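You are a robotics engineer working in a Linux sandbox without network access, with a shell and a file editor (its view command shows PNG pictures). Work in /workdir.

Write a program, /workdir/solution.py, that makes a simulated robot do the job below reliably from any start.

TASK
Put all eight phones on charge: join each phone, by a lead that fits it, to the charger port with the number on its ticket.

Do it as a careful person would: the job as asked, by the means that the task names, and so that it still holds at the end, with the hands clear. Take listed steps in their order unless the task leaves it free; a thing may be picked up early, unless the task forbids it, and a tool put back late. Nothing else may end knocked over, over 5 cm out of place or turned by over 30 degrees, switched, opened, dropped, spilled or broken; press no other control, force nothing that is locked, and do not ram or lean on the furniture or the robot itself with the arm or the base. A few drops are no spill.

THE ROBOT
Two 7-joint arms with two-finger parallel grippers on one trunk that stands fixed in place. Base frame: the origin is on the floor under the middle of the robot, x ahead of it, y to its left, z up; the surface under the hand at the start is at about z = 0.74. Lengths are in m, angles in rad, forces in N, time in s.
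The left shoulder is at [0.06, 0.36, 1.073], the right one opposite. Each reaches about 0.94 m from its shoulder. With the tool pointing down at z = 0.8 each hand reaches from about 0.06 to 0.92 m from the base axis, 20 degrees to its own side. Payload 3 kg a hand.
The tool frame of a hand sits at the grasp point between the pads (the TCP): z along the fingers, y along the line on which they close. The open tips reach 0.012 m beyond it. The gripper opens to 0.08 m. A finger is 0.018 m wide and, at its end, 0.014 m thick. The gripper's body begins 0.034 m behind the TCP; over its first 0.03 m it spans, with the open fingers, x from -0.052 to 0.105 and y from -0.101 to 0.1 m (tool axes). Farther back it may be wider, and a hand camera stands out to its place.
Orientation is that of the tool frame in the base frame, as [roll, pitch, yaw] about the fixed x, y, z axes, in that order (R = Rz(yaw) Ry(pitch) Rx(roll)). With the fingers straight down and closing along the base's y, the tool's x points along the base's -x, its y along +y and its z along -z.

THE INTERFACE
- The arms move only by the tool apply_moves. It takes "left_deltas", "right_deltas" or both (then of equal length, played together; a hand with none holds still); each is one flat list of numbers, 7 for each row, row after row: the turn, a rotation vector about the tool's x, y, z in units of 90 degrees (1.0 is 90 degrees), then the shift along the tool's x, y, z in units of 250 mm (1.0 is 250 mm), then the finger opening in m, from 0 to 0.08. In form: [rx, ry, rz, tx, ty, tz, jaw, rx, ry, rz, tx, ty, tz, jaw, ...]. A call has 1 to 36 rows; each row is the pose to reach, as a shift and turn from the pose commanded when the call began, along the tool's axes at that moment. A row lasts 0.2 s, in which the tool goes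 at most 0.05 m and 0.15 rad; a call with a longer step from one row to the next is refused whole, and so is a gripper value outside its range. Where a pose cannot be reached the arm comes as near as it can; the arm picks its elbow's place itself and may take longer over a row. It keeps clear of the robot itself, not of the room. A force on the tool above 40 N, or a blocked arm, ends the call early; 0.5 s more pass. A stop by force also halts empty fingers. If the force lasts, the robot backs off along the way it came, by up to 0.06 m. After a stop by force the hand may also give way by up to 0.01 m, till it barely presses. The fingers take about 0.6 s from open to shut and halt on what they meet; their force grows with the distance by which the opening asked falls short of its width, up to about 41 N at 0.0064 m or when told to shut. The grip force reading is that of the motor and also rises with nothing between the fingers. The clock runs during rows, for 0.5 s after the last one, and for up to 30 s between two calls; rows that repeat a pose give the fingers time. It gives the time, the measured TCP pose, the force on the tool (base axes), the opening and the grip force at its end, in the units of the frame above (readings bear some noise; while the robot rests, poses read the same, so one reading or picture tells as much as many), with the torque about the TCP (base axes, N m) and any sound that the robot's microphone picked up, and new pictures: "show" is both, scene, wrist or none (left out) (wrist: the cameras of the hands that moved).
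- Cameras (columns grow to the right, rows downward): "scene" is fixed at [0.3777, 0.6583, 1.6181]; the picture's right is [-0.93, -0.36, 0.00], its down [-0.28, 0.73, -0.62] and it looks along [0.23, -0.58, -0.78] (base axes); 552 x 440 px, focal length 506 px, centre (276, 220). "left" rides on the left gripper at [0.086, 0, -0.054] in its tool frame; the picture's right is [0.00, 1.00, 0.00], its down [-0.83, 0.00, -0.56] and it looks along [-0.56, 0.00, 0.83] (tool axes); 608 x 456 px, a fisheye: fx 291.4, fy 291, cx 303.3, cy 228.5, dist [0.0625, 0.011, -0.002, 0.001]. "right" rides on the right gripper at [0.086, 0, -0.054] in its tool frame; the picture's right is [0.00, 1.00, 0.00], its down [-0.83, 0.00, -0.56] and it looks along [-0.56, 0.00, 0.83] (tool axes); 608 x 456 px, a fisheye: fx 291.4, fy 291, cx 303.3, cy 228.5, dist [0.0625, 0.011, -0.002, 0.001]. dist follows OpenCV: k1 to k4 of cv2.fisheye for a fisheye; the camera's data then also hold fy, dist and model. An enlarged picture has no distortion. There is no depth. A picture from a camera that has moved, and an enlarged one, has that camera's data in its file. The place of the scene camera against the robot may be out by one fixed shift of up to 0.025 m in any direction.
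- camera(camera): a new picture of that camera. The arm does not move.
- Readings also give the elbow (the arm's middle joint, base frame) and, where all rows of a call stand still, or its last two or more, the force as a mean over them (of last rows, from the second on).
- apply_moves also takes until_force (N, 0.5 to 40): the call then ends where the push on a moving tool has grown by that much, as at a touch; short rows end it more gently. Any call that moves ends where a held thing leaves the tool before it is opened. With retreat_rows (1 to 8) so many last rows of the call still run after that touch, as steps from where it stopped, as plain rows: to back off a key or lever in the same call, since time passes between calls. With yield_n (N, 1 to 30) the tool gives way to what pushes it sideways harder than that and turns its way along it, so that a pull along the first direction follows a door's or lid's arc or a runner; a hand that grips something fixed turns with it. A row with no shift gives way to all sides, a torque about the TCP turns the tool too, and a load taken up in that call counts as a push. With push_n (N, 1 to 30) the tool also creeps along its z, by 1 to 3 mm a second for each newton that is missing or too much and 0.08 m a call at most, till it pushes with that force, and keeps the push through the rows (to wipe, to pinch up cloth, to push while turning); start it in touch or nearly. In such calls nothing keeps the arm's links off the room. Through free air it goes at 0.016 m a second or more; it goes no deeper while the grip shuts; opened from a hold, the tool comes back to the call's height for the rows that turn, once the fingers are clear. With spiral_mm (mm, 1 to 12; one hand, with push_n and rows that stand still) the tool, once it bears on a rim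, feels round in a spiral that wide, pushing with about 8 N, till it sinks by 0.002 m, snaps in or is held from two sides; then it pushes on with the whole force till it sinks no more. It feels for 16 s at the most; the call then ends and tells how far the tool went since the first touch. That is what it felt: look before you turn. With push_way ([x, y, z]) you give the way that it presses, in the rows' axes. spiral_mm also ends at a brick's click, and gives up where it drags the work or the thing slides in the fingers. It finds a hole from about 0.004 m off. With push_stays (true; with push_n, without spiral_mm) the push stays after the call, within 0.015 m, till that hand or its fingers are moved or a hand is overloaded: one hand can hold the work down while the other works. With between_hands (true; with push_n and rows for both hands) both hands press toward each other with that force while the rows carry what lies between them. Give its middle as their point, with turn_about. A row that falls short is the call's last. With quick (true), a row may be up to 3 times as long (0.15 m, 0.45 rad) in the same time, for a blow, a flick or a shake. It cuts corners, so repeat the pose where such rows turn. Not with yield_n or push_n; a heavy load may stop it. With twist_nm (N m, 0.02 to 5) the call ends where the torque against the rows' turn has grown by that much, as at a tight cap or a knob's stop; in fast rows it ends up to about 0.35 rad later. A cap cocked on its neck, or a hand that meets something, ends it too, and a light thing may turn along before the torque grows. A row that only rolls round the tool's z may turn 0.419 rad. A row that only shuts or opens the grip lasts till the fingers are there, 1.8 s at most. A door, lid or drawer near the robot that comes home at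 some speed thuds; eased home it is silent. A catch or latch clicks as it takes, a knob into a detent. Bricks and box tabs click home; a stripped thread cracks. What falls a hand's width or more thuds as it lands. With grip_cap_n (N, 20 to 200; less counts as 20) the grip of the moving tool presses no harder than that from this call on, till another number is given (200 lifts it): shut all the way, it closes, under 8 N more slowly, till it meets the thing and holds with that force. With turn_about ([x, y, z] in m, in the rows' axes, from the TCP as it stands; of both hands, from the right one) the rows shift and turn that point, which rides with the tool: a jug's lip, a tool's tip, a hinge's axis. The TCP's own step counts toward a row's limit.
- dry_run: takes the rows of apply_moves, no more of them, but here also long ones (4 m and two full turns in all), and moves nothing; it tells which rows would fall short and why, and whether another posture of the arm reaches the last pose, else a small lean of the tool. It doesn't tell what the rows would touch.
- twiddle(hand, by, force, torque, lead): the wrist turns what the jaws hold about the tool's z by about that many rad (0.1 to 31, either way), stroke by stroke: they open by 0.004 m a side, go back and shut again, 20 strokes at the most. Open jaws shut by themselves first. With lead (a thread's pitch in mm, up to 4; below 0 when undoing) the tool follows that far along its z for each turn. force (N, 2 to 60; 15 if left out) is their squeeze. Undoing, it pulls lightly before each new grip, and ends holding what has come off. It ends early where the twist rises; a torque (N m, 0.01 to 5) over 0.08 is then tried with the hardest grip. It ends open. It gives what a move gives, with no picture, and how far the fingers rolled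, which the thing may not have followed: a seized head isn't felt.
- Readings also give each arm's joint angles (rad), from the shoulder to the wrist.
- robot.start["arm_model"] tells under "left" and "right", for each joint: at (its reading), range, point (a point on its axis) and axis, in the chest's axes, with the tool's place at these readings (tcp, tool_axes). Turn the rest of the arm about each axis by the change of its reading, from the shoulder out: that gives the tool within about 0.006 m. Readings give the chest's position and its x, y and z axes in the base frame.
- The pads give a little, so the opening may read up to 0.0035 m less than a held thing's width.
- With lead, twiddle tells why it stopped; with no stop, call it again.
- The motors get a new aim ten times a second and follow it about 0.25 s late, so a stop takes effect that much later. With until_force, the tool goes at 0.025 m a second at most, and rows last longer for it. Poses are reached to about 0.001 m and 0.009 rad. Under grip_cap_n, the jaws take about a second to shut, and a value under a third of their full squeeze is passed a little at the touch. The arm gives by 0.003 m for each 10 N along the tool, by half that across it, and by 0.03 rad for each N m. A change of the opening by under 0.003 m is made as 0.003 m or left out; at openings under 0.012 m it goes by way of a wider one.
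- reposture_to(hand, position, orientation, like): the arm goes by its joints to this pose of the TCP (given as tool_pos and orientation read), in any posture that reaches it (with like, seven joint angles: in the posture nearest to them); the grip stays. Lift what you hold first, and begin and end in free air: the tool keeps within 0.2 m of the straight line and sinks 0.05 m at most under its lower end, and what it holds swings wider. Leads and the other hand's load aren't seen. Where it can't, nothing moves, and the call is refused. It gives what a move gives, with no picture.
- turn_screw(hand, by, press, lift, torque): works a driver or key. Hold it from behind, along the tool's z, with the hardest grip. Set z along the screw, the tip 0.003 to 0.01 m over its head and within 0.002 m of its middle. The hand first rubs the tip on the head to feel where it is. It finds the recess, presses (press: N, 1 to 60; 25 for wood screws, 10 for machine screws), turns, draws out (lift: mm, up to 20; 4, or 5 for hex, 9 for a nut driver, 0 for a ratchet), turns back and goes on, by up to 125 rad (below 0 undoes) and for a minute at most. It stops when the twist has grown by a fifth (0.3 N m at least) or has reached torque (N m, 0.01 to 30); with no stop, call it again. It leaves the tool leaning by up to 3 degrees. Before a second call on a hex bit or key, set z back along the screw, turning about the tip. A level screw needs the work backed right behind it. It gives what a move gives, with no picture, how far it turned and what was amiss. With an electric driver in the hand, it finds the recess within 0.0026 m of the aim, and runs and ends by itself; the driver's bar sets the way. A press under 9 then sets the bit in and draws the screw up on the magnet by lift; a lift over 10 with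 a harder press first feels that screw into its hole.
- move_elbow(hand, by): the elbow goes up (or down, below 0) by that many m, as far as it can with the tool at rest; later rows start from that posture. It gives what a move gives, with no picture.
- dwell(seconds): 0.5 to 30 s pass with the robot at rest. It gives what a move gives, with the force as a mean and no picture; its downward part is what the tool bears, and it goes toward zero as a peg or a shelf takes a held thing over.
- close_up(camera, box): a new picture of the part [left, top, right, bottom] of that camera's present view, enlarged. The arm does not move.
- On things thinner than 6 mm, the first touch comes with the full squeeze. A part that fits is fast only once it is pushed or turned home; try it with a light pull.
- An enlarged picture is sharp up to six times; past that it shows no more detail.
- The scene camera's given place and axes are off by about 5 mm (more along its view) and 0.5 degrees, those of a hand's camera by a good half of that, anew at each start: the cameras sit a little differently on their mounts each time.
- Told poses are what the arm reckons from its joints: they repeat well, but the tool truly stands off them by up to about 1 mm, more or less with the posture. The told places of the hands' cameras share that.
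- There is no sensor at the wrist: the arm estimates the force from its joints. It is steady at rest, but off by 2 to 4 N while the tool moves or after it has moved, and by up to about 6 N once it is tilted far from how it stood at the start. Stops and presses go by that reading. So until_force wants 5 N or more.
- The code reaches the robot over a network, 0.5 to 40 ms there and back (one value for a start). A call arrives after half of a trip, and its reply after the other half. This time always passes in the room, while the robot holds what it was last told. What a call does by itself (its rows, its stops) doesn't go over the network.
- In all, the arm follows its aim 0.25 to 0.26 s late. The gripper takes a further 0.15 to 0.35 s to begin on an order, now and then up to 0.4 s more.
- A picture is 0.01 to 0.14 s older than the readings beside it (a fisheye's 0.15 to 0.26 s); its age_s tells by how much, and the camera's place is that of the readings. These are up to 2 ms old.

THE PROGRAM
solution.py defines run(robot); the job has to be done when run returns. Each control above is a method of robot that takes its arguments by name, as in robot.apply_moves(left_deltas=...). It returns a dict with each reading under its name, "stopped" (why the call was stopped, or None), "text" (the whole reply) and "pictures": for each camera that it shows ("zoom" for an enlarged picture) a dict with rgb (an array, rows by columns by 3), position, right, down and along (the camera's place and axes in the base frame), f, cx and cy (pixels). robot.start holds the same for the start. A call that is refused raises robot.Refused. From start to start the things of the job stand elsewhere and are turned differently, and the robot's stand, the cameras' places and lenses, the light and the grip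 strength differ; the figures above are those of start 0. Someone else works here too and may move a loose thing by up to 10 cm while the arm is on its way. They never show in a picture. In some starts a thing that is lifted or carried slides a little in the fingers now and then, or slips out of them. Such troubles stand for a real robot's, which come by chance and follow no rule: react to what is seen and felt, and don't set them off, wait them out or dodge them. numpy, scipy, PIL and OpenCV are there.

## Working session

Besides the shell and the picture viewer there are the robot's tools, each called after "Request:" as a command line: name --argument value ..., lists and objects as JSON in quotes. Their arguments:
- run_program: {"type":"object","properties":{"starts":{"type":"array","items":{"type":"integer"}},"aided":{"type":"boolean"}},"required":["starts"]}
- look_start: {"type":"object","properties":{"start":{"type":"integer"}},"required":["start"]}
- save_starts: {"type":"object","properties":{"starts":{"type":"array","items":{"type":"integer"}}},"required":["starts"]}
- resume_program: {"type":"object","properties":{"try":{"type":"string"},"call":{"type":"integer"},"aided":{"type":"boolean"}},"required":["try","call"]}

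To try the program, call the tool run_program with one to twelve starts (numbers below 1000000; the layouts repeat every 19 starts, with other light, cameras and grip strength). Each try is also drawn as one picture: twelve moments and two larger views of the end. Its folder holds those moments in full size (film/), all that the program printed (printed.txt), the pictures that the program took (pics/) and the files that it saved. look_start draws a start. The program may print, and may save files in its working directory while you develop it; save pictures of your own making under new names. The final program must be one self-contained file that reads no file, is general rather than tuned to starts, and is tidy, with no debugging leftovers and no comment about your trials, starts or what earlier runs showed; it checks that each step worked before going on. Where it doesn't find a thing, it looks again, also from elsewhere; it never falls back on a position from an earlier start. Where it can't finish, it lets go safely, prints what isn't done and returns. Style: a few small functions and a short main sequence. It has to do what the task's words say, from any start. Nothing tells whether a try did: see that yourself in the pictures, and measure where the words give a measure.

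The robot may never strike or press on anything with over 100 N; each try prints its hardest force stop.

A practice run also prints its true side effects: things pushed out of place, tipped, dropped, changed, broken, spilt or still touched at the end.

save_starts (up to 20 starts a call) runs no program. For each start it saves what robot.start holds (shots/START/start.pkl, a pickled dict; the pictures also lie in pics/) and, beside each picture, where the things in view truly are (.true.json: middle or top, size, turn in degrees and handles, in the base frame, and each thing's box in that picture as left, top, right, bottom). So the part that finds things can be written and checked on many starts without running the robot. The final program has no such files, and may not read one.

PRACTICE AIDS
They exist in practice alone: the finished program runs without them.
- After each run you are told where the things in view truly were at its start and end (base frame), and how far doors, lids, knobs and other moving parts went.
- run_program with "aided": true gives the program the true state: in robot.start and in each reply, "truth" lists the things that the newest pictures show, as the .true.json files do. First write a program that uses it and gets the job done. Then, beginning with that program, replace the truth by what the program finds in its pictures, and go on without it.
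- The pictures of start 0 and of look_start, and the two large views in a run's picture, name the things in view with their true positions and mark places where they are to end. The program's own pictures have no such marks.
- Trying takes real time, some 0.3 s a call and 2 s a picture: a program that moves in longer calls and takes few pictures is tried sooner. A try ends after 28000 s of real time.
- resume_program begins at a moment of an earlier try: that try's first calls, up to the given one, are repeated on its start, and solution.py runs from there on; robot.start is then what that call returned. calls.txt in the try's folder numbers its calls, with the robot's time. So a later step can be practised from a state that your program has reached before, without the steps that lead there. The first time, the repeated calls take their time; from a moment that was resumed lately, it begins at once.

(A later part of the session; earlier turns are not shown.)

```bash
cd /workdir && cat src/b_rack.py src/e_plan.py
```

```text
# ---------------------------------------------------------------- the rack

# Rack frame: origin on the table under the middle of the lower row of phone ports, x into the ports.
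SLOTS = np.array([[x, y, z] for x, z in ((0.0, 0.024), (0.1, 0.074)) for y in (0.132, 0.044, -0.044, -0.132)])
TICKET_AT = np.array([0.0365, 0.0, 0.0115])     # from a slot's floor under the port
PORT_HEIGHTS = {'C': 0.0053, 'round': 0.0077}   # over a slot's floor
PLAIN = 0.6                                     # how plainly an empty port shows at least
PORT_SIZES = {'C': (0.0099, 0.0037), 'round': (0.0069, 0.0069), 'A': (0.0127, 0.0052)}
CHARGER_PORTS = np.array([[0.222, 0.112 - 0.032 * i, 0.136] for i in range(8)])
DIGITS = """
..###..  .#####.  .#####.  ...###.  .#####.  ..####.  #######  .#####.
#####..  ###.###  ###.###  ...###.  ###....  .##.###  ....###  ###.###
#..##..  ##...##  .#...##  ..####.  ##.....  ##.....  ....##.  ##...##
...##..  ....###  ....##.  .##.##.  ######.  ##.##..  ....##.  .##.##.
...##..  ...###.  ..####.  .#..##.  ###.###  #######  ...##..  .#####.
...##..  ..###..  .....##  ##..##.  .....##  ##...##  ..##...  ##...##
...##..  .##....  ##...##  #######  .....##  ##...##  ..##...  ##...##
..###..  #######  ###.###  ....##.  ###.###  .##.###  ..##...  ###.###
#######  #######  .#####.  ....##.  .#####.  ..####.  .###...  .#####.
"""


def ticket_colour(rgb):
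    """High on the pale yellow of a ticket."""
    pale = np.minimum(rgb[..., 0], rgb[..., 1])
    return pale * np.clip((pale - rgb[..., 2]) / (0.12 * pale + 1) + 0.3, 0.2, 1) * np.clip(rgb[..., 2] / (0.5 * pale + 1), 0, 1)


def find_rack(view):
    """The rack's origin and yaw, roughly, from the two rows of tickets; None if they don't show."""
    step = 0.003
    xs, ys = np.arange(0.2, 0.95, step), np.arange(-0.55, 0.55, step)
    tickets = SLOTS + TICKET_AT
    maps = {}
    for z in set(tickets[:, 2]):
        grid = plane([0, 0, TABLE_Z + z], [1, 0, 0], [0, 1, 0], xs, ys)
        colour = ticket_colour(view.sample(grid)) * view.sees(grid)
        maps[z] = np.sqrt(np.maximum(cv2.blur(colour, (13, 13)) - cv2.blur(colour, (21, 21)), 0))
    best = (0, None, None)
    for yaw in span(0.3, 0.03):
        total = sum(ndimage.shift(maps[z], -(turn(yaw) @ [x, y, 0])[:2] / step, order=0) for x, y, z in tickets)
        if total.max() > best[0]:
            row, col = peak(total)
            best = (total.max(), np.array([xs[0] + row * step, ys[0] + col * step, TABLE_Z]), yaw)
    return best


def ticket_corners(view, middle):
    """The corners of the ticket near middle, on the level of middle; None if it isn't plainly seen."""
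    step = 0.0005
    grid = plane(middle, [1, 0, 0], [0, 1, 0], span(0.04, step), span(0.04, step))
    colour = ticket_colour(view.sample(grid))
    paper = colour > 0.6 * np.percentile(colour[50:110, 50:110], 80)
    labels, _ = ndimage.label(ndimage.binary_opening(ndimage.binary_fill_holes(paper), iterations=5))
    if not labels[80, 80]:
        return None
    box = cv2.boxPoints(cv2.minAreaRect(np.argwhere(labels == labels[80, 80]).astype(np.float32)))
    lines, offsets = [], span(4, 0.25)
    for a, b in zip(box, np.roll(box, -1, 0)):
        out = np.array([b[1] - a[1], a[0] - b[0]]) / np.linalg.norm(b - a)
        out *= np.sign(out @ (a - box.mean(0)))
        strip = plane(a, b - a, out, np.linspace(0.1, 0.9, 30), offsets)
        drop = -np.gradient(ndimage.map_coordinates(colour, strip.transpose(2, 0, 1), order=1), axis=1)
        drop = np.maximum(drop - 0.4 * drop.max(1, keepdims=True), 0) + 1e-9
        edge = strip[:, len(offsets) // 2] + np.outer(drop @ offsets / drop.sum(1), out)
        dx, dy, x, y = cv2.fitLine(edge.astype(np.float32), cv2.DIST_HUBER, 0.3, 0.01, 0.01).ravel()
        lines.append([-dy, dx, dy * x - dx * y])
    crossings = np.cross(lines, np.roll(lines, -1, 0))
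    local = (crossings[:, :2] / crossings[:, 2:] - 80) * step
    local = local[np.argsort(np.arctan2(*(local - local.mean(0)).T[::-1]))]
    corners = middle + np.c_[local, np.zeros(4)]
    sides = np.linalg.norm(local - np.roll(local, 1, 0), axis=1)
    return corners if np.all(abs(sides - 0.0415) < 0.004) and view.sees(corners, 3).all() else None


def fit_mounts(sightings):
    """Both cameras' mount errors and the tickets' corners, from (hand, view, ticket, corners) sightings."""
    hand, ticket = (np.array([s[i] for s in sightings]) for i in (0, 2))
    pos, axes = np.array([s[1].told_pos for s in sightings]), np.array([s[1].told_axes for s in sightings])
    rays = np.array([(s[3] - s[1].pos) @ s[1].axes for s in sightings])
    rays /= np.linalg.norm(rays, axis=2, keepdims=True)

    def misses(x):
        errors, corners = x[:12].reshape(2, 6), x[12:].reshape(8, 4, 3)
        local = (corners[ticket] - pos[:, None]) @ axes - errors[hand, None, :3]
        local = local @ Rotation.from_rotvec(errors[:, 3:]).as_matrix()[hand]
        return np.r_[np.cross(rays, local).ravel(), 0.03 * x[:12]]

    guess = [np.median([s[3] for s in sightings if s[2] == i], axis=0) for i in range(8)]
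    fit = least_squares(misses, np.r_[np.zeros(12), np.ravel(guess)], loss='soft_l1', f_scale=0.0002, x_scale=0.001)
    return fit.x[:12].reshape(2, 6), fit.x[12:].reshape(8, 4, 3)


def glyph(ink):
    """The largest mark in a picture, cut out and scaled for comparing."""
    labels, _ = ndimage.label(ink)
    rows, cols = np.nonzero(labels == np.argmax(np.bincount(labels[labels > 0])))
    mark = np.float32(ink[rows.min():rows.max() + 1, cols.min():cols.max() + 1])
    mark = cv2.GaussianBlur(cv2.resize(mark, (16, 24), interpolation=cv2.INTER_AREA), (0, 0), 1.0)
    return ((mark - mark.mean()) / np.linalg.norm(mark - mark.mean())).ravel()


def ticket_glyph(view, corners):
    up, left = (corners[1] + corners[2]) / 2 - corners.mean(0), (corners[2] + corners[3]) / 2 - corners.mean(0)
    grey = view.sample(plane(corners.mean(0), -up, -left, np.linspace(-0.55, 0.92, 74), span(0.7, 0.02))).mean(-1)
    return glyph(grey < np.mean(np.percentile(grey, [5, 90])))


def read_tickets(glyphs):
    """The numbers 1 to 8, shared out among the tickets' glyphs by their likeness."""
    drawn = np.array([[c == '#' for c in row] for row in DIGITS.split()]).reshape(9, 8, 7)
    digits = [glyph(np.kron(drawn[:, n], np.ones((4, 4))) > 0) for n in range(8)]
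    return linear_sum_assignment(np.array(glyphs) @ np.array(digits).T, maximize=True)[1] + 1


def find_port(view, guess, name):
    """The middle of a port of this kind near guess, by its bright rim, and how plainly it shows."""
    step, within, (width, height) = 0.0001, 0.0025, PORT_SIZES[name]
    face = np.log(view.sample(plane(guess, UP, [0, 1, 0], *[span(0.009 + within, step)] * 2)).min(-1) + 15)
    y, z = np.meshgrid(span(0.009, step), span(0.009, step))
    beside, above = abs(y) - width / 2, abs(z) - height / 2
    outside = np.hypot(y, z) - width / 2 if name == 'round' else np.maximum(beside, above)
    score = 1
    for side in ((beside > above) & (y > 0), (beside > above) & (y < 0), (beside <= above) & (z > 0), (beside <= above) & (z < 0)):
        bands = [np.float32(side * np.exp(-0.5 * ((outside - at) / 0.00018) ** 2)) for at in (-0.0004, 0.0003, 0.001)]
        inner, rim, outer = (cv2.matchTemplate(face, band / band.sum(), cv2.TM_CCORR) for band in bands)
        score = score * (np.maximum(rim - inner, 0) + np.maximum(rim - outer, 0)) ** 0.25
    row, col = peak(score) * step - within
    return guess + [0, col, row], score.max()


def park(arm):
    """Take the hand up and out to its own side."""
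    place = ([0.42, arm.side * 0.45, 1.1] - arm.origin) @ arm.frame
    arm.rise(place[2] - 0.1)
    arm.move(place, arm.frame.T @ tool_axes())


def locate_rack(arms):
    """Find the rack from above and make it the arms' frame."""
    left, right = arms
    park(right)
    for x, y, z in ((0.48, 0.0, 1.12), (0.42, 0.08, 1.2), (0.54, -0.05, 1.2)):
        left.move(np.array([x, y, z]), tool_axes(0, -0.15), rest=1)
        score, origin, yaw = find_rack(left.look([[0.33, 0.32, 0.78], [0.33, -0.38, 0.78], [0.8, 0.32, 0.8], [0.8, -0.38, 0.8]]))
        if score > 30:
            for arm in arms:
                arm.use_frame(origin, turn(yaw))
            return
    raise Failed('the rack of phones was not found')


def sight_tickets(arm):
    """Look at the tickets from several sides; gives (hand, view, ticket, corners) for each one plainly seen."""
    sightings = []
    for x, y, z, yaw, pitch, roll in ((0.08, 0.04, 0.24, 0, 0, 0), (0.06, 0.04, 0.22, -1.1, 0, 0), (0.06, 0.04, 0.22, 0, 0, 0.35),
                                      (0.06, 0, 0.22, 1, 0, 0), (0.03, 0.1, 0.17, 0, 0.2, 0), (0.06, 0.1, 0.2, 0, -0.25, -0.3)):
        arm.move(np.array([x, arm.side * y, z]), tool_axes(arm.side * yaw, pitch, arm.side * roll), rest=2)
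        view = arm.look(SLOTS + TICKET_AT, 0.03)
        for ticket, middle in enumerate(SLOTS + TICKET_AT):
            corners = ticket_corners(view, middle)
            if corners is not None:
                sightings.append((int(arm.side < 0), view, ticket, corners))
    park(arm)
    return sightings


def calibrate(arms):
    """Set both cameras and the rack's frame right by the tickets; gives each slot's ticket number and phone's thickness."""
    sightings = sight_tickets(arms[0]) + sight_tickets(arms[1])
    if len({ticket for _, _, ticket, _ in sightings}) < 8:
        raise Failed('not all eight tickets were seen')
    errors, corners = fit_mounts(sightings)
    middles = corners.mean(1)
    skew = np.polyfit(middles[:, 1], (middles - SLOTS)[:, 0], 1)[0]
    offset = (middles - (SLOTS + TICKET_AT) @ turn(-skew).T).mean(0) * [1, 1, 0]
    for arm, error in zip(arms, errors):
        arm.mount_error = error
        arm.use_frame(arm.origin + arm.frame @ offset, arm.frame @ turn(-skew))
    numbers = read_tickets([np.mean([ticket_glyph(view, seen) for _, view, i, seen in sightings if i == ticket], axis=0)
                            for ticket in range(8)])
    return list(zip(numbers, (middles - SLOTS)[:, 2]))

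# ---------------------------------------------------------------- where the hand can grip

# What stands in the hand's way, each as (front, least and most distance from the rack's middle line, top).
OBSTACLES = [(-0.04, -1, 0.14, 0.04), (-0.003, -1, 0.186, 0.04),    # the lower row's plugs and step
             (0.06, -1, 0.14, 0.09), (0.097, -1, 0.186, 0.09),      # the upper row's
             (0.185, -1, 0.186, 0.2),                               # the charger with its plugs
             (0.325, -1, 9, 9), (0.278, 0.5, 9, 9)]                 # the wall, and the door frame beyond the table
GRIPPER = np.array([a + 1j * b for a in (-0.026, 0.026) for b in span(0.102, 0.0085)]
                   + [a + 1j * b for a in np.linspace(-0.105, 0.052, 18) for b in (-0.017, 0.017)])
FINGERS = np.array([a + 1j * b for a in span(0.009, 0.0045) for b in span(0.028, 0.007)])
GRIP_AT = -0.007    # where the fingers take a plug, from the middle of its body: its front stays free for the other hand
Grip = namedtuple('Grip', 'cost length place yaw opening')      # on a cable, at this length from a plug
Pull = namedtuple('Pull', 'cost grip goal yaw')


def hand_fits(arm, places, yaws, height=FINGER_TIP, margin=0.005):
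    """Whether the upright hand can stand at this height over these places, turned to these yaws."""
    places, yaws = np.asarray(places), wrap(np.asarray(yaws))
    fits = (abs(places - arm.shoulder) > NEAR) & (arm.side * yaws > -2.7) & (arm.side * yaws < 1.9)
    for outline, bottom in ((GRIPPER, height + 0.034), (FINGERS, height - FINGER_TIP)):
        points = places[..., None] + np.exp(1j * yaws)[..., None] * outline
        x, y = points.real + margin, abs(points.imag) - margin
        for front, inner, outer, top in OBSTACLES:
            fits = fits & ~((x > front) & (y > inner) & (y < outer) & (top > bottom)).any(-1)
    return fits


def grip_yaw(arm, place, heading, most=0.72):
    """The yaw at which the hand can close on a thing that lies along heading: at most so far askew, or facing about."""
    ways = sorted(product((0, np.pi), span(most, 0.08)), key=lambda way: abs(way[1]) + 0.16 * way[0])
    yaws = wrap(heading + np.sum(ways, axis=1))
    return next(iter(yaws[hand_fits(arm, place, yaws)]), None)


class Table:
    """What lies on an arm's side of the rack. Anchors are the plugged-in ends of leads whose other end is still loose."""

    def __init__(self, arm, scene, anchors, shades, former, tried):
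        self.arm, self.scene, self.tried, sights = arm, scene, tried, scene.sights()
        self.plugs = [sight[0] for sight in sights if sight[0].score > 1.9]
        self.leads = find_leads(scene, sights + [[anchor] for anchor in anchors], former, shades)

    def crowded(self, plug):
        """Whether another plug lies where the fingers would go."""
        others = [flat(p.pos) + np.exp(1j * p.heading) * (a + 0.5j * b * p.kind.width) for p in self.plugs
                  for a in span(0.018, 0.006) for b in (-1, 1) if np.linalg.norm(p.pos - plug.pos) > 0.007]
        others = (np.array(others) - flat(plug.pos)) * np.exp(-1j * plug.heading)
        return np.any((abs(others.real - GRIP_AT) < 0.011) & (abs(others.imag) < plug.kind.width / 2 + 0.017))

    def clutter(self, path, plugs):
        """A map of what lies on the table, apart from this stretch of cable and these plugs."""
        own = np.zeros(self.scene.light.shape, np.uint8)
        bodies = [(plug.pos + np.outer([-0.012, 0.014], plug.axes[:, 0]), 0.024) for plug in plugs if plug]
        for points, width in [(spot(path), 0.008)] + bodies:
            cv2.polylines(own, [np.int32((points[:, :2] - self.scene.low)[:, ::-1] / Map.step)], False, 1, round(width / Map.step))
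        return np.float32(np.where(on_table(self.scene.grid), self.scene.covered * (1 - own), 0))

    def crowding(self, path, plugs):
        """A map of how bad each place is to leave a plug at."""
        clutter, grid = self.clutter(path, plugs), self.scene.grid
        near = cv2.GaussianBlur(cv2.resize(clutter, None, fx=0.25, fy=0.25, interpolation=cv2.INTER_AREA), (0, 0), 7)
        return (25 * cv2.resize(near, clutter.shape[::-1])
                + 10 * ~on_table(grid, 0.012) + 2 * ~on_table(grid, 0.035) + 0.5 * ~on_table(grid, 0.06))

    def tries(self, place):
        """How often the fingers have gone for this place since the last plug went in."""
        return sum(abs(place - other) < 0.012 for other in self.tried)

    def hindrance(self, lead, path, place, yaw, half):
        """From 0 to 20: how much lies where the fingers would close, up to so far to each side of a place on a lead's path."""
        pads = np.add.outer(span(0.011, 0.001), 1j * span(half, 0.001))
        return min(0.3 * self.scene.at(self.clutter(path, lead.plugs), spot(place + pads * np.exp(1j * yaw))).sum(), 20)

    def awkward(self, lead):
        """From 0 to 1.5: how hard it is to get hold of a lead's charger end."""
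        plug = lead.plugs[0]
        if not plug or self.crowded(plug) or grip_yaw(self.arm, flat(plug.pos), plug.heading, 0.48) is None:
            return 1.5
        path = flat(spine(lead, STRIDE))[:20]
        return 0.06 * self.hindrance(lead._replace(plugs=[plug]), path, flat(plug.pos + GRIP_AT * plug.axes[:, 0]), plug.heading, 0.024)

    def cable_grips(self, lead, end):
        """Where the fingers can take a lead's cable; the nearer to this end the better."""
        path, other, grips = flat(spine(lead, STRIDE))[::1 - 2 * end], lead.plugs[1 - end], []
        for i in range(10, min(len(path) - (10 if other else 3), 26 if other and other.phone else 99), 2):
            place, heading = path[i], wrap(2 * np.angle(path[i + 2] - path[i - 2])) / 2
            yaw = grip_yaw(self.arm, place, heading, 0.96)
            if yaw is not None and on_table(spot(place), 0.01):
                slant = abs(np.tan(yaw - heading))
                opening = max(0.015, 0.006 + 0.02 * slant)
                own = (np.r_[path[:i - 6], path[i + 7:]] - place) * np.exp(-1j * yaw)
                cost = self.hindrance(lead, path, place, yaw, opening / 2 + 0.0145) + 3 * slant + 8 * self.tries(place)
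                cost += 10 * np.any((abs(own.real) < 0.011) & (abs(own.imag) < opening / 2 + 0.0155))
                grips.append(Grip(cost + 8 * i * STRIDE, i * STRIDE - 0.009, place, yaw, opening))
        return grips

    def faults(self, plug, length, goals, crowding):
        """How badly a plug will lie once its cable, held at this length from it, is pulled to each of the goals."""
        away = flat(plug.pos) - goals
        places = np.where(abs(away) > length, goals + away * length / abs(away), flat(plug.pos))
        headings = plug.heading + wrap(np.angle(away) - plug.heading) * ramp(abs(away) - length, 0, 0.04)
        return (self.scene.at(crowding, spot(places)) + 6 * ~hand_fits(self.arm, places, headings)
                + 2 * ~hand_fits(self.arm, places, headings, margin=0.025))

    def plan_pull(self, lead, end):
        """How to pull a lead by its cable so that the plug at this end comes to lie free; None if there is no way."""
        plug, other, pulls = lead.plugs[end], lead.plugs[1 - end], []
        path, goals = flat(spine(lead, STRIDE))[::1 - 2 * end], self.places(-0.08, 0.24, 0.2, 0.46, 0.02)
        crowdings = [self.crowding(path[:30], [plug]), self.crowding(path, lead.plugs)]
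        for grip in self.cable_grips(lead, end):
            cost, length, place, yaw, _ = grip
            twist = wrap(np.angle((flat(plug.pos) - goals) / (flat(plug.pos) - place)))
            yaws = yaw + np.clip(twist, -0.9, 0.9)
            cost += 6 * abs(goals - place) + 3 * ramp(abs(twist), 0.9, 1.6) + self.faults(plug, length, goals, crowdings[length > 0.13])
            cost += 99 * (abs(flat(plug.pos) - goals) < length + 0.025) + 99 * (abs(twist) > 1.6)
            for share in (0.33, 0.67, 1):
                cost += 99 * ~hand_fits(self.arm, place + share * (goals - place), yaw + share * (yaws - yaw))
            if other and other.phone:
                cost += 99 * (abs(goals - flat(other.phone.ports[0])) > LEAD_LENGTH - length - 0.025)
            pulls.append(Pull(cost.min(), grip, goals[cost.argmin()], yaws[cost.argmin()]))
        return min((pull for pull in pulls if pull.cost < 90), key=lambda pull: pull.cost, default=None)

    def places(self, front, back, inner, outer, step):
        """A grid of places on this side of the table."""
        return np.add.outer(np.arange(front, back + step / 2, step), 1j * self.arm.side * np.arange(inner, outer + step / 2, step)).ravel()

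    def free_place(self, lead, yaw, port=None):
        """A free place to lay an end of this lead at, where the hand fits at this yaw, and within the cable's reach of a port."""
        places = self.places(0.02, 0.16, 0.33, 0.39, 0.01)
        cost = self.scene.at(self.crowding(flat(spine(lead, STRIDE)), lead.plugs), spot(places))
        cost += 6 * abs(places - 0.1 - 0.38j * self.arm.side) + 99 * ~hand_fits(self.arm, places, yaw, margin=0.025)
        if port is not None:
            cost += 50 * ramp(abs(places - flat(port)), 0.38, 0.48)
        return places[np.argmin(cost + [0.5 * self.tries(place) for place in places])]
```

```bash
cd /workdir && cat src/c_plugs.py src/d_leads.py src/dev_log.py src/dev_main.py
```

```text
# ---------------------------------------------------------------- plugs on the table

Kind = namedtuple('Kind', 'name shade width height tip tip_width tip_height')
WHITE, BLACK, METAL = range(3)
KINDS = [Kind('A', WHITE, 0.016, 0.008, 0.009, 0.012, 0.0045), Kind('C', WHITE, 0.012, 0.007, 0.0066, 0.0083, 0.0025),
         Kind('A', BLACK, 0.016, 0.008, 0.009, 0.012, 0.0045), Kind('round', BLACK, 0.0094, 0.0094, 0.009, 0.0055, 0.0055)]
BODY, SLEEVE = 0.012, 0.009     # half the length of a plug's body; the length of the sleeve behind it


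def ring(x, width, height, bevel):
    """The corners of a bevelled cross section."""
    return [(x, a * (width / 2 - u), b * (height / 2 - v)) for a, b in product((-1, 1), (-1, 1)) for u, v in ((0, bevel), (bevel, 0))]


def shape(kind):
    """The shade and the corners of a plug's sleeve, tip and body."""
    bevel, tip_bevel = (0.0016, 0.0016) if kind.name == 'round' else (0.0011, 0.0003)
    sleeve = ring(-BODY - SLEEVE, 0.0044, 0.0044, 0.0013) + ring(-BODY, 0.0055, 0.0055, 0.0016)
    tip = [ring(x, kind.tip_width, kind.tip_height, tip_bevel) for x in (BODY - 0.0002, BODY + kind.tip - 0.0008)]
    body = [ring(side * (BODY - 0.0002 - bevel + less), kind.width - 2 * less, kind.height - 2 * less, bevel - less)
            for side in (-1, 1) for less in (0, bevel)]
    return [(kind.shade, np.array(sleeve)), (METAL, np.vstack(tip)), (kind.shade, np.vstack(body))]


SHAPES = {kind: shape(kind) for kind in KINDS}


class Plug:
    """A plug with the middle of its body at x, y, z; if z is left out it rests on the table."""
    phone = None    # the phone whose lead it belongs to, if it sits in a port

    def __init__(self, kind, x, y, heading, roll=0.0, pitch=0.0, z=None):
        self.kind, self.end = kind, int(kind.name != 'A')
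        self.heading, self.roll, self.pitch, self.axes = wrap(heading), wrap(2 * roll) / 2, pitch, turn(heading, pitch, roll)
        self.resting = -min((corners @ self.axes[2]).min() for _, corners in SHAPES[kind])
        self.pos = np.array([x, y, self.resting if z is None else z])
        self.tail = self.pos - (BODY + SLEEVE) * self.axes[:, 0]

    def pose(self):
        return np.array([*self.pos[:2], self.heading, self.roll, self.pitch, self.pos[2]])

    def parts(self):
        return [(shade, self.pos + corners @ self.axes.T) for shade, corners in SHAPES[self.kind]]


def match(picture, plug):
    """How well a picture's odds of white, black and metal bear out this plug."""
    parts = [(shade, picture.cells(corners)) for shade, corners in plug.parts()]
    points = np.vstack([cells for _, cells in parts])
    low, high = np.int32(points.min(0)) - 1, np.int32(points.max(0)) + 3
    if np.any(low < 0) or np.any(high > picture.odds.shape[1:]):
        return -9.0
    fine = np.full((high - low) * 4, 3, np.uint8)
    for shade, cells in parts:
        cv2.fillConvexPoly(fine, cv2.convexHull(np.int32(((cells - low) * 4 + 1.5)[:, ::-1] * 16)), shade, shift=4)
    return sum(weight * np.sum(cv2.resize(np.float32(fine == shade), None, fx=0.25, fy=0.25, interpolation=cv2.INTER_AREA)
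                               * picture.odds[shade, low[0]:high[0], low[1]:high[1]])
               for shade, weight in ((plug.kind.shade, 1), (METAL, 2))) * (picture.step * 100) ** 2


def refine(pictures, plug, free, reach, within):
    """The plug that matches the pictures best near the given one, with so many numbers of its pose set free."""
    start, units = plug.pose(), np.diag([0.001, 0.001, 0.06, 0.25, 0.08, 0.001])[:free]
    best = minimize(lambda x: -sum(match(picture, Plug(plug.kind, *start + x @ units)) for picture in pictures), np.zeros(free),
                    method='Nelder-Mead', options={'initial_simplex': reach * (np.eye(free + 1, free) - 1 / (free + 1)),
                                                   'xatol': within, 'fatol': 9, 'maxfev': 700})
    plug = Plug(plug.kind, *start + best.x @ units)
    plug.score = -best.fun
    return plug


class Outlines:
    """A close picture's outlines, as odds that are high just inside a white, black or metal thing and low just outside."""
    step = 0.00025

    def __init__(self, view, near, blur):
        self.view, self.scale = view, np.linalg.norm(near - view.pos) / view.f / self.step
        logs = np.log(cv2.resize(np.float32(view.rgb), None, fx=self.scale, fy=self.scale, interpolation=cv2.INTER_AREA) + 8)
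        tint, light, sigma = logs[..., 2] - logs[..., 0], logs[..., 1], blur / self.step
        self.odds = np.float32([-6 * sigma ** 0.7 * ndimage.gaussian_laplace(tint + gain * light, sigma) for gain in (0.7, -0.7, 0)])

    def cells(self, points):
        return ((self.view.project(points) + 0.5) * self.scale - 0.5)[..., ::-1]


def measure(views, plug):
    """How exactly a plug lies, from close pictures taken from two sides."""
    rough, sharp = ([Outlines(view, plug.pos, blur) for view in views] for blur in (0.001, 0.0003))
    places = plug.pos[:2] + np.outer(span(0.004, 0.002), turn(plug.heading)[:2, 1])
    guesses = [max((Plug(plug.kind, *place, plug.heading, roll, pitch, z) for place in places for z in np.arange(0.004, 0.02, 0.001)),
                   key=lambda guess: sum(match(picture, guess) for picture in rough))
               for roll in (0, 0.8, -0.8, 1.57)[:2 if plug.kind.name == 'round' else 4] for pitch in (0, 0.3, -0.3)]
    fits = [refine(sharp, refine(rough, guess, 6, 2, 0.15), 6, 0.7, 0.1) for guess in guesses]
    seen = refine(sharp, max(fits, key=lambda fit: fit.score), 6, 0.4, 0.03)
    seen.fits = [round(float(fit.score), 2) for fit in fits]; seen.low = seen.pos[2] - seen.resting  # dev
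    seen.pos[2] = seen.resting if seen.pos[2] < seen.resting + 0.0013 else seen.pos[2] + 0.0005
    return seen


def lift_in_grip(view, plug):
    """How much higher than this plug the one in the fingers shows, by the front edge of its body."""
    rises, edge = span(0.008, 0.0002), plug.pos + [BODY - 0.001, 0, plug.kind.height / 2 - 0.0003]
    light = np.log(view.sample(plane(edge, UP, [0, 1, 0], rises, span(0.002, 0.0002))).max(-1).mean(1) + 8)
    change = ndimage.gaussian_filter1d(light, 1.5, order=1) * (1 if plug.kind.shade == BLACK else -1)
    first = np.argmax((change == ndimage.maximum_filter1d(change, 7)) & (change > 0.4 * change.max()))
    if plug.kind.shade == WHITE:
        return rises[first] - 0.001     # a white body merges with its bright tip
    return min(rises[first], 0) if plug.kind.name == 'A' else rises[first]      # a black one may merge with all of a wide tip


def aside_in_grip(view, plug):
    """How much farther left than this plug the one in the fingers shows, by the mirror line of plug and fingers."""
    step, reach = 0.0001, 40
    top = plane(plug.pos + plug.kind.height / 2 * UP, [1, 0, 0], [0, 1, 0], span(0.008, 0.0005), span(plug.kind.width / 2 + 0.004, step))
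    edges = np.sqrt(abs(ndimage.gaussian_filter1d(np.log(view.sample(top).mean(-1) + 8), 2, axis=1, order=1)))
    mirrored = sum(np.convolve(row, row) for row in edges - edges.mean(1, keepdims=True))
    return (np.argmax(mirrored[len(mirrored) // 2 - reach:][:2 * reach + 1]) - reach) * step / 2


def sits_askew(view, kind, port):
    """Whether the plug at a port plainly stands at an angle to it."""
    picture = Outlines(view, port, 0.0004)
    straight, *slanted = (max(match(picture, Plug(kind, port[0] + x - BODY, port[1] + y - 0.016 * yaw, yaw, z=port[2]))
                              for x in span(0.003, 0.001) for y in span(0.001, 0.0005)) for yaw in (0, 0.2, -0.2, 0.3, -0.3))
    print('seated', round(straight, 2), round(max(slanted), 2))  # dev
    return max(slanted) > max(1.5 * straight, 0.2)


class Map:
    """Pictures from one place laid out on the table's level, and what is white, black or metal there."""
    LEVEL, step = 0.003, 0.0005

    def __init__(self, views, low, high):
        self.eye, self.low = views[0].pos, np.array(low)
        self.grid = plane([0, 0, self.LEVEL], [1, 0, 0], [0, 1, 0], *(np.arange(a, b, self.step) for a, b in zip(low, high)))
        weights = [np.float32(ramp(view.inset(self.grid), 0, 40))[..., None] for view in views]
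        self.rgb = sum(view.sample(self.grid) * w for view, w in zip(views, weights)) / (sum(weights) + 1e-6)
        smooth = cv2.GaussianBlur(self.rgb, (0, 0), 0.5) + 8
        top = (sum(weights)[..., 0] > 0) & on_table(self.grid)
        ratio = smooth / np.median(smooth[top], axis=0)
        tint = np.log(ratio[..., 2] / ratio[..., 0])
        wood = np.float32(top & (abs(tint) < 0.05))
        local = [cv2.blur(a, (round(0.08 / self.step),) * 2) + 0.01 for a in (wood * ratio[..., 1], wood)]
        self.light = light = ratio[..., 1] * local[1] / local[0]
        self.covered = np.maximum(ramp(tint - np.clip(0.22 * light, 0.14, 0.31), -0.08, 0.08), 1 - ramp(light, 0.4, 0.55))
        shades = [ramp(light, 1.0, 1.5), 1 - ramp(light, 0.75, 1.0), ramp(light, 0.65, 0.9) * (1 - 0.3 * ramp(light, 1.45, 1.8))]
        self.odds = np.float32(np.where(top, 2 * np.array(shades) * self.covered - 1, -0.3))

    def cells(self, points):
        """Where points in space show in the map, as row and column."""
        rays = points - self.eye
        return (self.eye[:2] + rays[..., :2] * (self.LEVEL - self.eye[2]) / rays[..., 2:] - self.low) / self.step

    def at(self, layer, places):
        """A layer's values at places on the table."""
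        cells = np.clip(np.int32((places[..., :2] - self.low) / self.step + 0.5), 0, np.array(layer.shape) - 1)
        return layer[cells[..., 0], cells[..., 1]]

    def guesses(self, shade, x, y, heading):
        """The plugs of each kind, flat or on edge and pointing either way, that fit best near a place; the likeliest first."""
        plugs = [Plug(kind, x, y, heading + flip, roll) for kind in KINDS if kind.shade == shade
                 for flip in (0, np.pi) for roll in (0, 1.57)[:1 if kind.name == 'round' else 2]]
        return sorted((refine([self], plug, 3, 2, 0.06) for plug in plugs), key=lambda plug: -plug.score)

    def sights(self):
        """The plugs that show in the map: for each a list of what it may be, the likeliest first."""
        step = 3 * self.step
        odds = [cv2.blur(layer, (3, 3))[::3, ::3] for layer in self.odds]
        window = plane([0, 0], [1, 0], [0, 1], span(0.024, step), span(0.024, step))
        headings, found, kept = np.arange(36) * np.pi / 18, [], []
        for shade in (WHITE, BLACK):
            scores = []
            for heading in headings:
                along, across = np.moveaxis(window @ turn(heading)[:2, :2], -1, 0)
                masks = [(abs(along) < BODY) & (abs(across) < 0.005), (abs(along - BODY - 0.004) < 0.003) & (abs(across) < 0.003)]
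                scores.append(sum(weight * cv2.filter2D(odds[layer], -1, np.float32(mask / mask.sum()))
                                  for layer, mask, weight in zip((shade, METAL), masks, (1, 0.5))))
            best, which = np.max(scores, axis=0), np.argmax(scores, axis=0)
            for row, col in np.argwhere((best > 0.3) & (best == ndimage.maximum_filter(best, 9))):
                x, y = self.low + np.array([row, col]) * step
                if x < -0.04 or abs(y) > 0.175:
                    found.append(self.guesses(shade, x, y, headings[which[row, col]]))
        for guesses in sorted(found, key=lambda guesses: -guesses[0].score):
            best = guesses[0]
            if best.score > 1.4 and all(np.any(abs(((best.pos - other.pos) @ turn(other.heading))[:2]) > [0.022, 0.007]) for other, *_ in kept):
                unlike = {}
                for plug in guesses:
                    unlike.setdefault((plug.end, abs(wrap(plug.heading - best.heading)) > 1), plug)
                kept.append([plug for plug in unlike.values() if plug.score > best.score - 1])
        return kept


def on_table(points, margin=0.0):
    """Whether points lie over the table's free top."""
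    x, y = points[..., 0], abs(points[..., 1])
    return (x > -0.116 + margin) & (x < 0.293 - margin) & (y < 0.485 - margin) & ((y > 0.19 + margin) | (x < -0.006 - margin))

# ---------------------------------------------------------------- leads on the table

LEAD_LENGTH, STRIDE = 0.434, 0.005
# Plugs and path run from end 0 (the charger's) to end 1; a plug out of sight is None.
Lead = namedtuple('Lead', 'plugs path shade burden', defaults=[0])
Front = namedtuple('Front', 'places headings costs parents')


class Tracer:
    """Follows the cables of one shade through a map."""
    BENDS = np.array([0, 0.06, -0.06, 0.14, -0.14, 0.25, -0.25, 0.4, -0.4, 0.6, -0.6, 0.85, -0.85])

    def __init__(self, scene, shade):
        self.scene = scene
        sigma = 0.0012 / scene.step
        bright = np.log(scene.light) * (1 if shade == WHITE else -1)
        self.layers = [ndimage.gaussian_filter(bright, sigma, order) * sigma ** sum(order)
                       for order in ((1, 0), (0, 1), (2, 0), (1, 1), (0, 2))]
        self.layers.append(np.where(on_table(scene.grid), ramp(scene.odds[shade], -0.8, 0.4), 0.85))

    def likeness(self, places, headings):
        """From 0 to 1: how much a cable seems to run through these places along these headings."""
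        x, y, xx, xy, yy, shade = (self.scene.at(layer, places) for layer in self.layers)
        u, v = -np.sin(headings), np.cos(headings)
        across, along = xx * u * u + 2 * xy * u * v + yy * v * v, xx * v * v - 2 * xy * u * v + yy * u * u
        ridge = ramp(-across - 0.7 * abs(x * u + y * v) - 0.5 * abs(along), 0, 0.15) ** 0.5
        return np.maximum(ridge, 0.4 * (shade > 0.9)) * shade

    def follow(self, plug):
        """The likeliest courses of the cable that leaves a plug, stride by stride, the cheapest first."""
        fronts = [Front(plug.tail[None, :2], np.array([plug.heading + np.pi]), np.zeros(1), [0])]
        while len(fronts) * STRIDE < 0.8 * LEAD_LENGTH:
            last = fronts[-1]
            parents = np.repeat(np.arange(len(last.costs)), len(self.BENDS))
            headings = (last.headings[:, None] + self.BENDS).ravel()
            strides = STRIDE * np.c_[np.cos(headings), np.sin(headings)]
            places = last.places[parents] + strides
            seen = (self.likeness(places, headings) + self.likeness(places - strides / 2, headings)) / 2
            costs = (last.costs[:, None] + 2.5 * self.BENDS ** 2).ravel() + 1 - seen
            order = np.argsort(costs)[:4000]
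            cells = np.round(np.c_[places[order] / 0.0015, headings[order] / 0.2]) @ [1e6, 1e3, 1]
            keep = order[np.sort(np.unique(cells, return_index=True)[1])[:500]]
            fronts.append(Front(places[keep], headings[keep], costs[keep], parents[keep]))
        return fronts


def course(fronts, count, index):
    path = []
    for front in fronts[count::-1]:
        path.append(front.places[index])
        index = front.parents[index]
    return np.array(path[::-1])


def join(first, second):
    """The cost and path of the best whole cable made of a course from each end; a stretch may be out of sight."""
    whole, best = round(LEAD_LENGTH / STRIDE), (99, 0, 0, 0, 0)
    for i, missing in product(range(10, len(first), 2), (-2, -1, 0, 1, 2, 3, 6, 12, 20, 30)):
        j = whole - i - missing
        if not 0 < j < len(second):
            continue
        a, b = (Front(*(part[:40] for part in front)) for front in (first[i], second[j]))
        gap = (b.places[None] - a.places[:, None]) @ [1, 1j] * np.exp(-1j * a.headings)[:, None]
        if missing > 3:
            fault = missing + 3 + ramp(abs(gap) - missing * STRIDE, -0.005, 0.1) * 200
        else:
            fault = ((gap.imag / 0.002) ** 2 + (gap.real / 0.004) ** 2 + 2.5 * wrap(b.headings - a.headings[:, None] - np.pi) ** 2
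                     + np.log1p(((gap.real - missing * STRIDE) / 0.005) ** 2) * 2)
        total = a.costs[:, None] + b.costs + fault
        best = min(best, (total.min(), i, j, *np.unravel_index(total.argmin(), total.shape)))
    cost, i, j, m, n = best
    return cost, np.vstack([course(first, i, m), course(second, j, n)[::-1]])


def leave_table(fronts):
    """The cost and path of the best course that runs on to the rack or over an edge."""
    totals = [front.costs + 99 * on_table(front.places, -0.01) - 0.05 * count for count, front in enumerate(fronts)]
    count = int(np.argmin([total.min() for total in totals]))
    return min(totals[count].min(), 20), course(fronts, count, totals[count].argmin())


def runs_to(path, port):
    """Whether a cable that goes out of sight at the end of this path may run on over the rack to a port."""
    x, y = path[-1]
    return x > -0.02 and abs(y) < 0.2 and np.linalg.norm([x, y, 0] - port) < LEAD_LENGTH - len(path) * STRIDE + 0.07


def pair_cost(a, b, former):
    """Two plugs more likely belong together if they lie side by side, or if they did at the last look."""
    def same(old, new):
        return old and np.linalg.norm(old.pos - new.pos) < 0.01
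    return (min(np.linalg.norm(a.pos - b.pos) / 0.05 + abs(wrap(a.heading - b.heading)), 4)
            - 8 * any(same(lead.plugs[0], a) and same(lead.plugs[1], b) for lead in former))


def lead_offers(scene, shade, sights, former):
    """Each way to make a lead of one or two of the plugs seen, as (cost, the sights that it uses, lead)."""
    tracer = Tracer(scene, shade)
    index = {plug: i for i, sight in enumerate(sights) for plug in sight if plug.kind.shade == shade}
    fronts = {plug: tracer.follow(plug) for plug in index}
    loose = {plug: leave_table(fronts[plug]) for plug in index}
    offers = [(20 + cost * (not plug.phone) - 8 * plug.score, {index[plug]}, Lead((None, plug), path[::-1], shade) if plug.end
               else Lead((plug, None), path, shade)) for plug, (cost, path) in loose.items()]
    for a, b in product(index, index):
        if a.end < b.end and index[a] != index[b] and not (a.phone and b.phone):
            if a.phone or b.phone:      # a cable can't be followed over the rack
                anchor, (cost, path) = (a, loose[b]) if a.phone else (b, loose[a])
                cost, path = cost + (22 if runs_to(path, anchor.phone.ports[anchor.end]) else 99), path[::2 * anchor.end - 1]
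            else:
                cost, path = join(fronts[a], fronts[b])
            offers.append((cost + pair_cost(a, b, former) - 8 * (a.score + b.score), {index[a], index[b]}, Lead((a, b), path, shade)))
    return offers


def cheapest(offers, free, most):
    """The cost and leads of the cheapest set of at most so many offers that uses no sight twice."""
    if not free or not most:
        return 0, []
    choices = [cheapest(offers, free - {min(free)}, most)]
    for cost, used, lead in offers:
        if min(free) in used and used <= free and cost < 0:
            rest, leads = cheapest(offers, free - used, most - 1)
            choices.append((cost + rest, [lead] + leads))
    return min(choices, key=lambda choice: choice[0])


def spine(lead, step=0.0005):
    """Closely spaced points along a lead, through the bodies of its plugs."""
    first, last = ([(plug.pos + 0.009 * plug.axes[:, 0])[:2]] if plug and not plug.phone else [] for plug in lead.plugs)
    path = np.vstack([*first, lead.path, *last])
    reach = np.r_[0, np.cumsum(np.linalg.norm(np.diff(path, axis=0), axis=1))]
    return np.column_stack([np.interp(np.arange(0, max(reach[-1], 3 * step), step), reach, part) for part in path.T])


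def burdens(scene, leads):
    """How much each lead would bring up with it; a lead that lies over it is caught most readily by its middle.

    At a crossing the lower cable's sheen is broken."""
    spines, breaks = [spine(lead) for lead in leads], []
    for lead, points in zip(leads, spines):
        ahead = np.gradient(ndimage.gaussian_filter1d(points, 4, axis=0, mode='nearest'), axis=0)
        aside = ahead[:, ::-1] * [1, -1] / (np.linalg.norm(ahead, axis=1, keepdims=True) + 1e-9)
        sheen = np.log([scene.at(scene.light, points + aside * by) for by in span(0.0005, 0.0005)])
        sheen = sheen.max(0) if lead.shade == WHITE else -sheen.min(0)
        breaks.append(ndimage.grey_closing(sheen, 60) - sheen)
    under = np.zeros(len(leads))
    for i, j in combinations(range(len(leads)), 2):
        gaps, nearest = cKDTree(spines[j]).query(spines[i])
        for (zone,) in ndimage.find_objects(ndimage.label(gaps < 0.004)[0]):
            if gaps[zone].min() < 0.001:
                middle, half = zone.start + gaps[zone].argmin(), (zone.stop - zone.start) // 2 + 4
                mine, other = (breaks[k][max(at - half, 0):at + half + 1].max() for k, at in ((i, middle), (j, nearest[middle])))
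                share = ramp(np.log((mine + 0.01) / (other + 0.01)), -0.5, 0.5)
                for lower, upper, at, odds in ((i, j, nearest[middle], share), (j, i, middle, 1 - share)):
                    under[lower] += odds * (0.6 + 1.4 * ramp(min(at, len(spines[upper]) - at) * 0.0005, 0.14, 0.21))
    return under


def find_leads(scene, sights, former, shades):
    """Pair the plugs up by their cables, into at most one lead for each of these shades."""
    leads = []
    scene.offers = []  # dev
    for shade in sorted(set(shades)):
        offers = lead_offers(scene, shade, sights, former)
        scene.offers.append(offers)  # dev
        leads += cheapest(offers, {i for _, used, _ in offers for i in used}, shades.count(shade))[1]
    return [lead._replace(burden=burden) for lead, burden in zip(leads, burdens(scene, leads))]

# ================= development only
import pickle, json, time, copy
np.set_printoptions(precision=4, suppress=True, linewidth=170)
LOG = []; _snd = []
DEV_STEPS = 17; DEV_ONCE = True
_zooms = [0]
_vinit = View.__init__
def _vi(self, picture, arm):
    _vinit(self, picture, arm); self.index = _zooms[0]; _zooms[0] += 1
View.__init__ = _vi
View.__getstate__ = lambda self: {k: v for k, v in self.__dict__.items() if k != 'rgb'}
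def note(tag, *data):
    LOG.append((tag,) + tuple(copy.deepcopy(d) if isinstance(d, (list, Plug, View)) else d for d in data))
    with open('out.txt', 'a') as f: f.write('#%d ' % (len(LOG) - 1) if tag in ('over', 'port') else '')
def dump():
    class P(pickle.Pickler):
        def persistent_id(self, o):
            if isinstance(o, View): return ('view', {k: v for k, v in o.__dict__.items() if k != 'rgb'})
            if isinstance(o, Kind): return ('kind', KINDS.index(o))
            if isinstance(o, Lead): return ('lead', tuple(o))
            if isinstance(o, Phone): return ('phone', o.number)
            if type(o).__module__ == View.__module__ and hasattr(o, '__dict__') and not isinstance(o, type):
                return ('obj', type(o).__name__, {k: v for k, v in o.__dict__.items() if k not in ('robot', 'lens', 'reply')})
    with open('log.pkl', 'wb') as f: P(f).dump(LOG)
Kind.__deepcopy__ = lambda self, memo: self
_out = []
def print(*a):
    _out.append(' '.join(str(x) for x in a))
    with open('out.txt', 'a') as f: f.write(_out[-1] + '\n')
def save_state(arms, extra=None):
    pickle.dump(([(a.origin, a.frame, a.mount_error, a.mount_pos, a.mount_axes, {k: v for k, v in a.lens.items()}) for a in arms], extra), open('state.pkl', 'wb'))
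def load_state(robot, run):
    st, extra = pickle.load(open('/workdir/runs/%s/state.pkl' % run, 'rb')); arms = []
    for name, (o, f, e, mp, ma, lens) in zip(('left', 'right'), st):
        a = Arm.__new__(Arm); a.robot, a.name, a.side = robot, name, 1 if name == 'left' else -1
        a.reply, a.lens, a.mount_error, a.mount_pos, a.mount_axes = robot.start, lens, e, mp, ma
        a.sounds = _snd; a.posture = [0.056, -0.356, -0.014, 2.199, -0.005, 1.299, 0.044]; a.use_frame(o, f); a.jaw = round(a.width, 3); arms.append(a)
    return arms, extra
def rackview(arm):
    arm.jaw = 0.08; arm.rise(0.22)
    arm.move(np.array([0.12, arm.side * 0.1, 0.36]), tool_axes(0, -0.25), rest=2)
    note('rackview', arm.look([[x, arm.side * y, z] for x, z in ((-0.14, 0), (0.23, 0.14)) for y in (-0.06, 0.25)]))
_play = Arm.play
def _p(self, rows, **o):
    r = _play(self, rows, **o); _calls[0] += 1
    hs = [l for l in r['text'].splitlines() if l.startswith('heard') and 'snap' not in l]
    if hs or (r['stopped'] and not o): print('  !!', round(r['time'], 1), self.name, self.pos, r['stopped'], hs)
    return r
_calls = [0]
Arm.play = _p
_run = run
def run(robot):
    try: _run(robot)
    finally: dump()
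```

```bash
cd /workdir && cat lg.py && python lg.py 053 | cut -c1-260 | awk '/start51/,/start58/' | head -120
```

```text
import sys,re,glob
# compact log: one line per step
for r in sys.argv[1:]:
  for d in sorted(glob.glob(f'/workdir/runs/{r}'+('' if 'start' in r else '_*'))):
    print('#####',d.split('/')[-1]); line=''
    for l in open(d+'/out.txt'):
        l=l.strip(); m=re.match(r'(#\d+) leads (\d+) (\[.*\]) (\d+)',l)
        if m:
            print(line); line=f"{m[1]} t{m[2]} "+','.join(re.findall(r"'([^']*)'",m[3]))
        elif l.startswith(('phone','choices','down','check','seated')): 
            if l.startswith('down') and 'True' in l: line+=' dn'+re.findall(r'-?[\d.]+',l)[2]
        elif l.startswith('way'):
            m=re.search(r'\] \d+ \[ ?(\S+) +(\S+) .*\] (\S+)',l); line+=' '+l.split()[1].upper()+(f'({float(m[1]):.2f},{float(m[2]):.2f},{m[3]})' if m else '')
        elif l.startswith('close'):
            m=re.search(r'hd (\S+) yaw (\S+) roll (\S+) pitch (\S+) low (\S+) score (\S+)',l); sk=float(m[2])-float(m[1])
            line+=f' {l.split()[1][0]}'+(f' sk{sk:.1f}' if abs(sk)>.06 else '')+(f' r{m[3]}' if abs(float(m[3]))>.06 else '')+(f' p{m[4]}' if abs(float(m[4]))>.06 else '')+(f' low{m[5]}' if abs(float(m[5]))>1.3 else '')+(f' s{m[6]}' if float(m[6])<.6 else '')
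        elif l.startswith('width'): line+=' w'+l.split()[1]
        elif ' port ' in l and l.startswith('#'): line+=' '+l.split()[0]+(' L'+l.split('lift ')[1].split()[0] if 'lift' in l else '')+(' y'+l.split('aside ')[1].split()[0]+('' if float(l.split('score ')[1].split()[0])>.3 else '?') if 'aside' in l else '')
        elif l.startswith('hang'): line+=' h'+l[6:-2]
        elif l.startswith('push'):
            dd=re.findall(r'\[([^\]]*)\]',l)[0].split()[0]
            if l.split()[1]=='9': line+=' s'+dd
            elif 'snap' not in l: line+=' NO'+l.split()[1]+':'+dd
        elif l=='shake': line+=' SHAKE'
        elif l.startswith('touch'): line+=' SWEEP'
        elif l.startswith('swept'): pass
        elif l.startswith('drag'):
            v=[complex(a.replace(' ','')) for a in re.findall(r'-?[\d.]+ *[+-][\d.]+ *j',l)]; line+=f' c{v[0].real:.0f} {v[1].real:.2f},{v[1].imag:.2f}>{v[3].real:.2f},{v[3].imag:.2f}'
        elif l.startswith('cable'): line+=' cw'+str(round(float(l.split()[2])*1e3,1))
        elif l.startswith('== in'): line+=' IN'+''.join(l.split()[2:4])
        elif l.startswith('helper width'): line+=' hw'+l.split()[2]
        elif l.startswith('helper'): line+=' H'+('!'+l[7:l.index(']')+1] if 'True' in l else '')
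        elif l.startswith('turned'): pass
        elif l.startswith('regripped'): line+=' rw'+l.split()[1]
        elif l.startswith('put'): line+=' put'
        else: line+=' | '+l.replace('; looking again','').replace('the fingers did not close on','no grip on')[:110]
    print(line)
##### 053_start51

#8 t82 AC,AC,AC,Ar PULL(0.23,0.28,-0.18) c2 0.11,0.30>0.12,0.40 cw2.0
#10 t106 AC,AC,AC,Ar GRIP(0.20,0.31,-1.04) A p-0.14 w15.3 h0.11+0.35 #13 L-0.4 y0.0 s0.1 IN40
#15 t152 AC,AC,A*C,Ar PULL(0.08,0.37,1.81) c1 0.10,0.33>0.06,0.26 cw1.7
#17 t177 AC,AC,A*C,Ar GRIP(0.05,0.31,2.08) C sk-0.2 w11.2 #19 L-0.2 y-0.5 s-0.1 IN41
#21 t218 AC,AC,Ar GRIP(0.25,0.36,-0.2) A w15.3 SHAKE h0.18+0.35 #25 L-0.2 y0.4 s1.9 IN10
#27 t265 AC,A*C,Ar PULL(0.15,0.37,2.19) c1 0.17,0.33>0.16,0.28 cw2.0
#29 t288 AC,A*C!,Ar GRIP(0.15,0.33,1.83) C r1.23 w6.5 H hw6.1 rw11.2 #33 L1.0 y-0.5 s2.3 IN11
#35 t362 AC,Ar GRIP(0.07,0.40,0.71) A r-0.37 w16.7 h0.13+0.36 H hw7.8 rw15.3 #40 L-0.2 y-0.5 s2.6 IN30
#42 t428 A*C!,Ar GRIP(0.09,0.38,1.17) C r1.38 low3.8 w6.5 H hw6.1 rw11.2 #46 L0.6 y-0.7 s0.5 IN31
#48 t495 Ar GRIP(0.12,0.39,0.05) A low1.8 s0.43 w15.3 h0.12+0.4 #51 L-0.4 y-0.1 s-1.4 NO24:-0.4 #53 L-0.6 y-0.2 s1.5 IN20
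#55 t544 A*r GRIP(0.10,0.36,2.09) r sk-0.2 r1.38 s0.43 w8.8 #57 L0.4 y-0.6? s-0.6 NO24:18.9 #59 L0.6 y-0.5? | reseat [ 0.1  0.3 10.1] 0.0027 | drawn [ 0.1  0.3 10.1] #61 L0.4 y-0.7? SWEEP s15.8 NO24:15.8 #64 L0.2 y-0.6? | reseat [-1.4  1.4 10.4] 0.0027 | drawn
#82 t806 A*r GRIP(0.08,0.37,0.16) r r1.54 s0.35 w8.8 | the left hand did not get to [0.051 0.044 0.12 ]: out of reach put
#84 t838 A*r PULL(0.08,0.36,0.37) c1 0.04,0.35>0.02,0.34 cw2.0
#86 t858 A*r GRIP(0.06,0.36,0.51) r r-0.28 s0.33 w11.2 | the left hand did not get to [0.051 0.044 0.12 ]: out of reach put
#88 t889 A*r START(0.08,0.36,0.38) | fetch back [True, False] | the left hand did not get to [0.19 0.08 0.2 ]: out of reach
#89 t905 A*r GRIP(0.08,0.36,0.38) r r-0.62 s0.32 w11.6 | the left hand did not get to [0.051 0.044 0.12 ]: out of reach put
#91 t937 A*r PULL(0.08,0.36,0.4) c1 0.03,0.33>0.02,0.30 cw2.0
#93 t959 A*r PULL(0.05,0.35,0.71) c1 0.01,0.32>0.00,0.30 cw2.0 | !! 985.1 right [ 0.1103 -0.3334  0.3878] None ['heard: pop, thud']
#96 t986 AC,AC,AC,Ar GRIP(0.14,-0.42,-0.31) A w15.0 h0.18-0.41 #99 L-0.2 y-0.2 s2.7 IN50
#102 t1033 AC,AC,A*C,Ar GRIP(0.16,-0.39,-1.39) C w11.2 #104 L0.8 y0.2 s2.1 IN51
#106 t1072 AC,AC,Ar GRIP(0.19,-0.33,-0.05) A w15.3 h0.12-0.4 #109 L0.8 y-0.2 s-0.6 NO24:1.6 #111 L0.2 y-0.1 s2.2 IN70
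#113 t1124 AC,A*C,Ar GRIP(0.11,-0.38,-1.31) C r0.15 w11.6 H hw6.8 rw11.2 #117 L-1.2 y-0.2 s1.8 IN71
#119 t1192 AC,Ar GRIP(0.16,-0.29,-0.16) A sk0.1 w15.3 SHAKE h0.12-0.4 #123 L-0.6 y-0.0 s2.9 IN80
#125 t1240 A*C,Ar GRIP(0.09,-0.41,-1.36) C p-0.12 dn1.8 w10.9 #127 L1.2 y0.1 s1.2 IN81 | !! 1273.5 right [-0.0194 -0.1327  0.1813] None ['heard: thud']
#129 t1277 Ar GRIP(0.14,-0.27,1.09) A r0.07 s0.44 w15.0 | !! 1292.7 right [ 0.1289 -0.2756  0.1146] stopped in row 5 (right hand): the held thing left the tool; the com | the right hand did not get to [ 0.129 -0.276  0.2  ]: stopped in row 5 (right hand): the 
#131 t1300 Ar PULL(0.13,-0.26,1.13) c1 0.12,-0.30>0.10,-0.32 cw2.0
#133 t1321 Ar GRIP(0.12,-0.28,1.17) A s0.50 w15.0 h0.12-0.4 #136 L0.0 y-0.1 s1.4 IN60
#138 t1362 A*r GRIP(0.08,-0.38,-1.63) r s0.38 w8.8 #140 L-0.4 y0.5 s0.1 IN61 | Not on charge: tickets [2]
##### 053_start58
```

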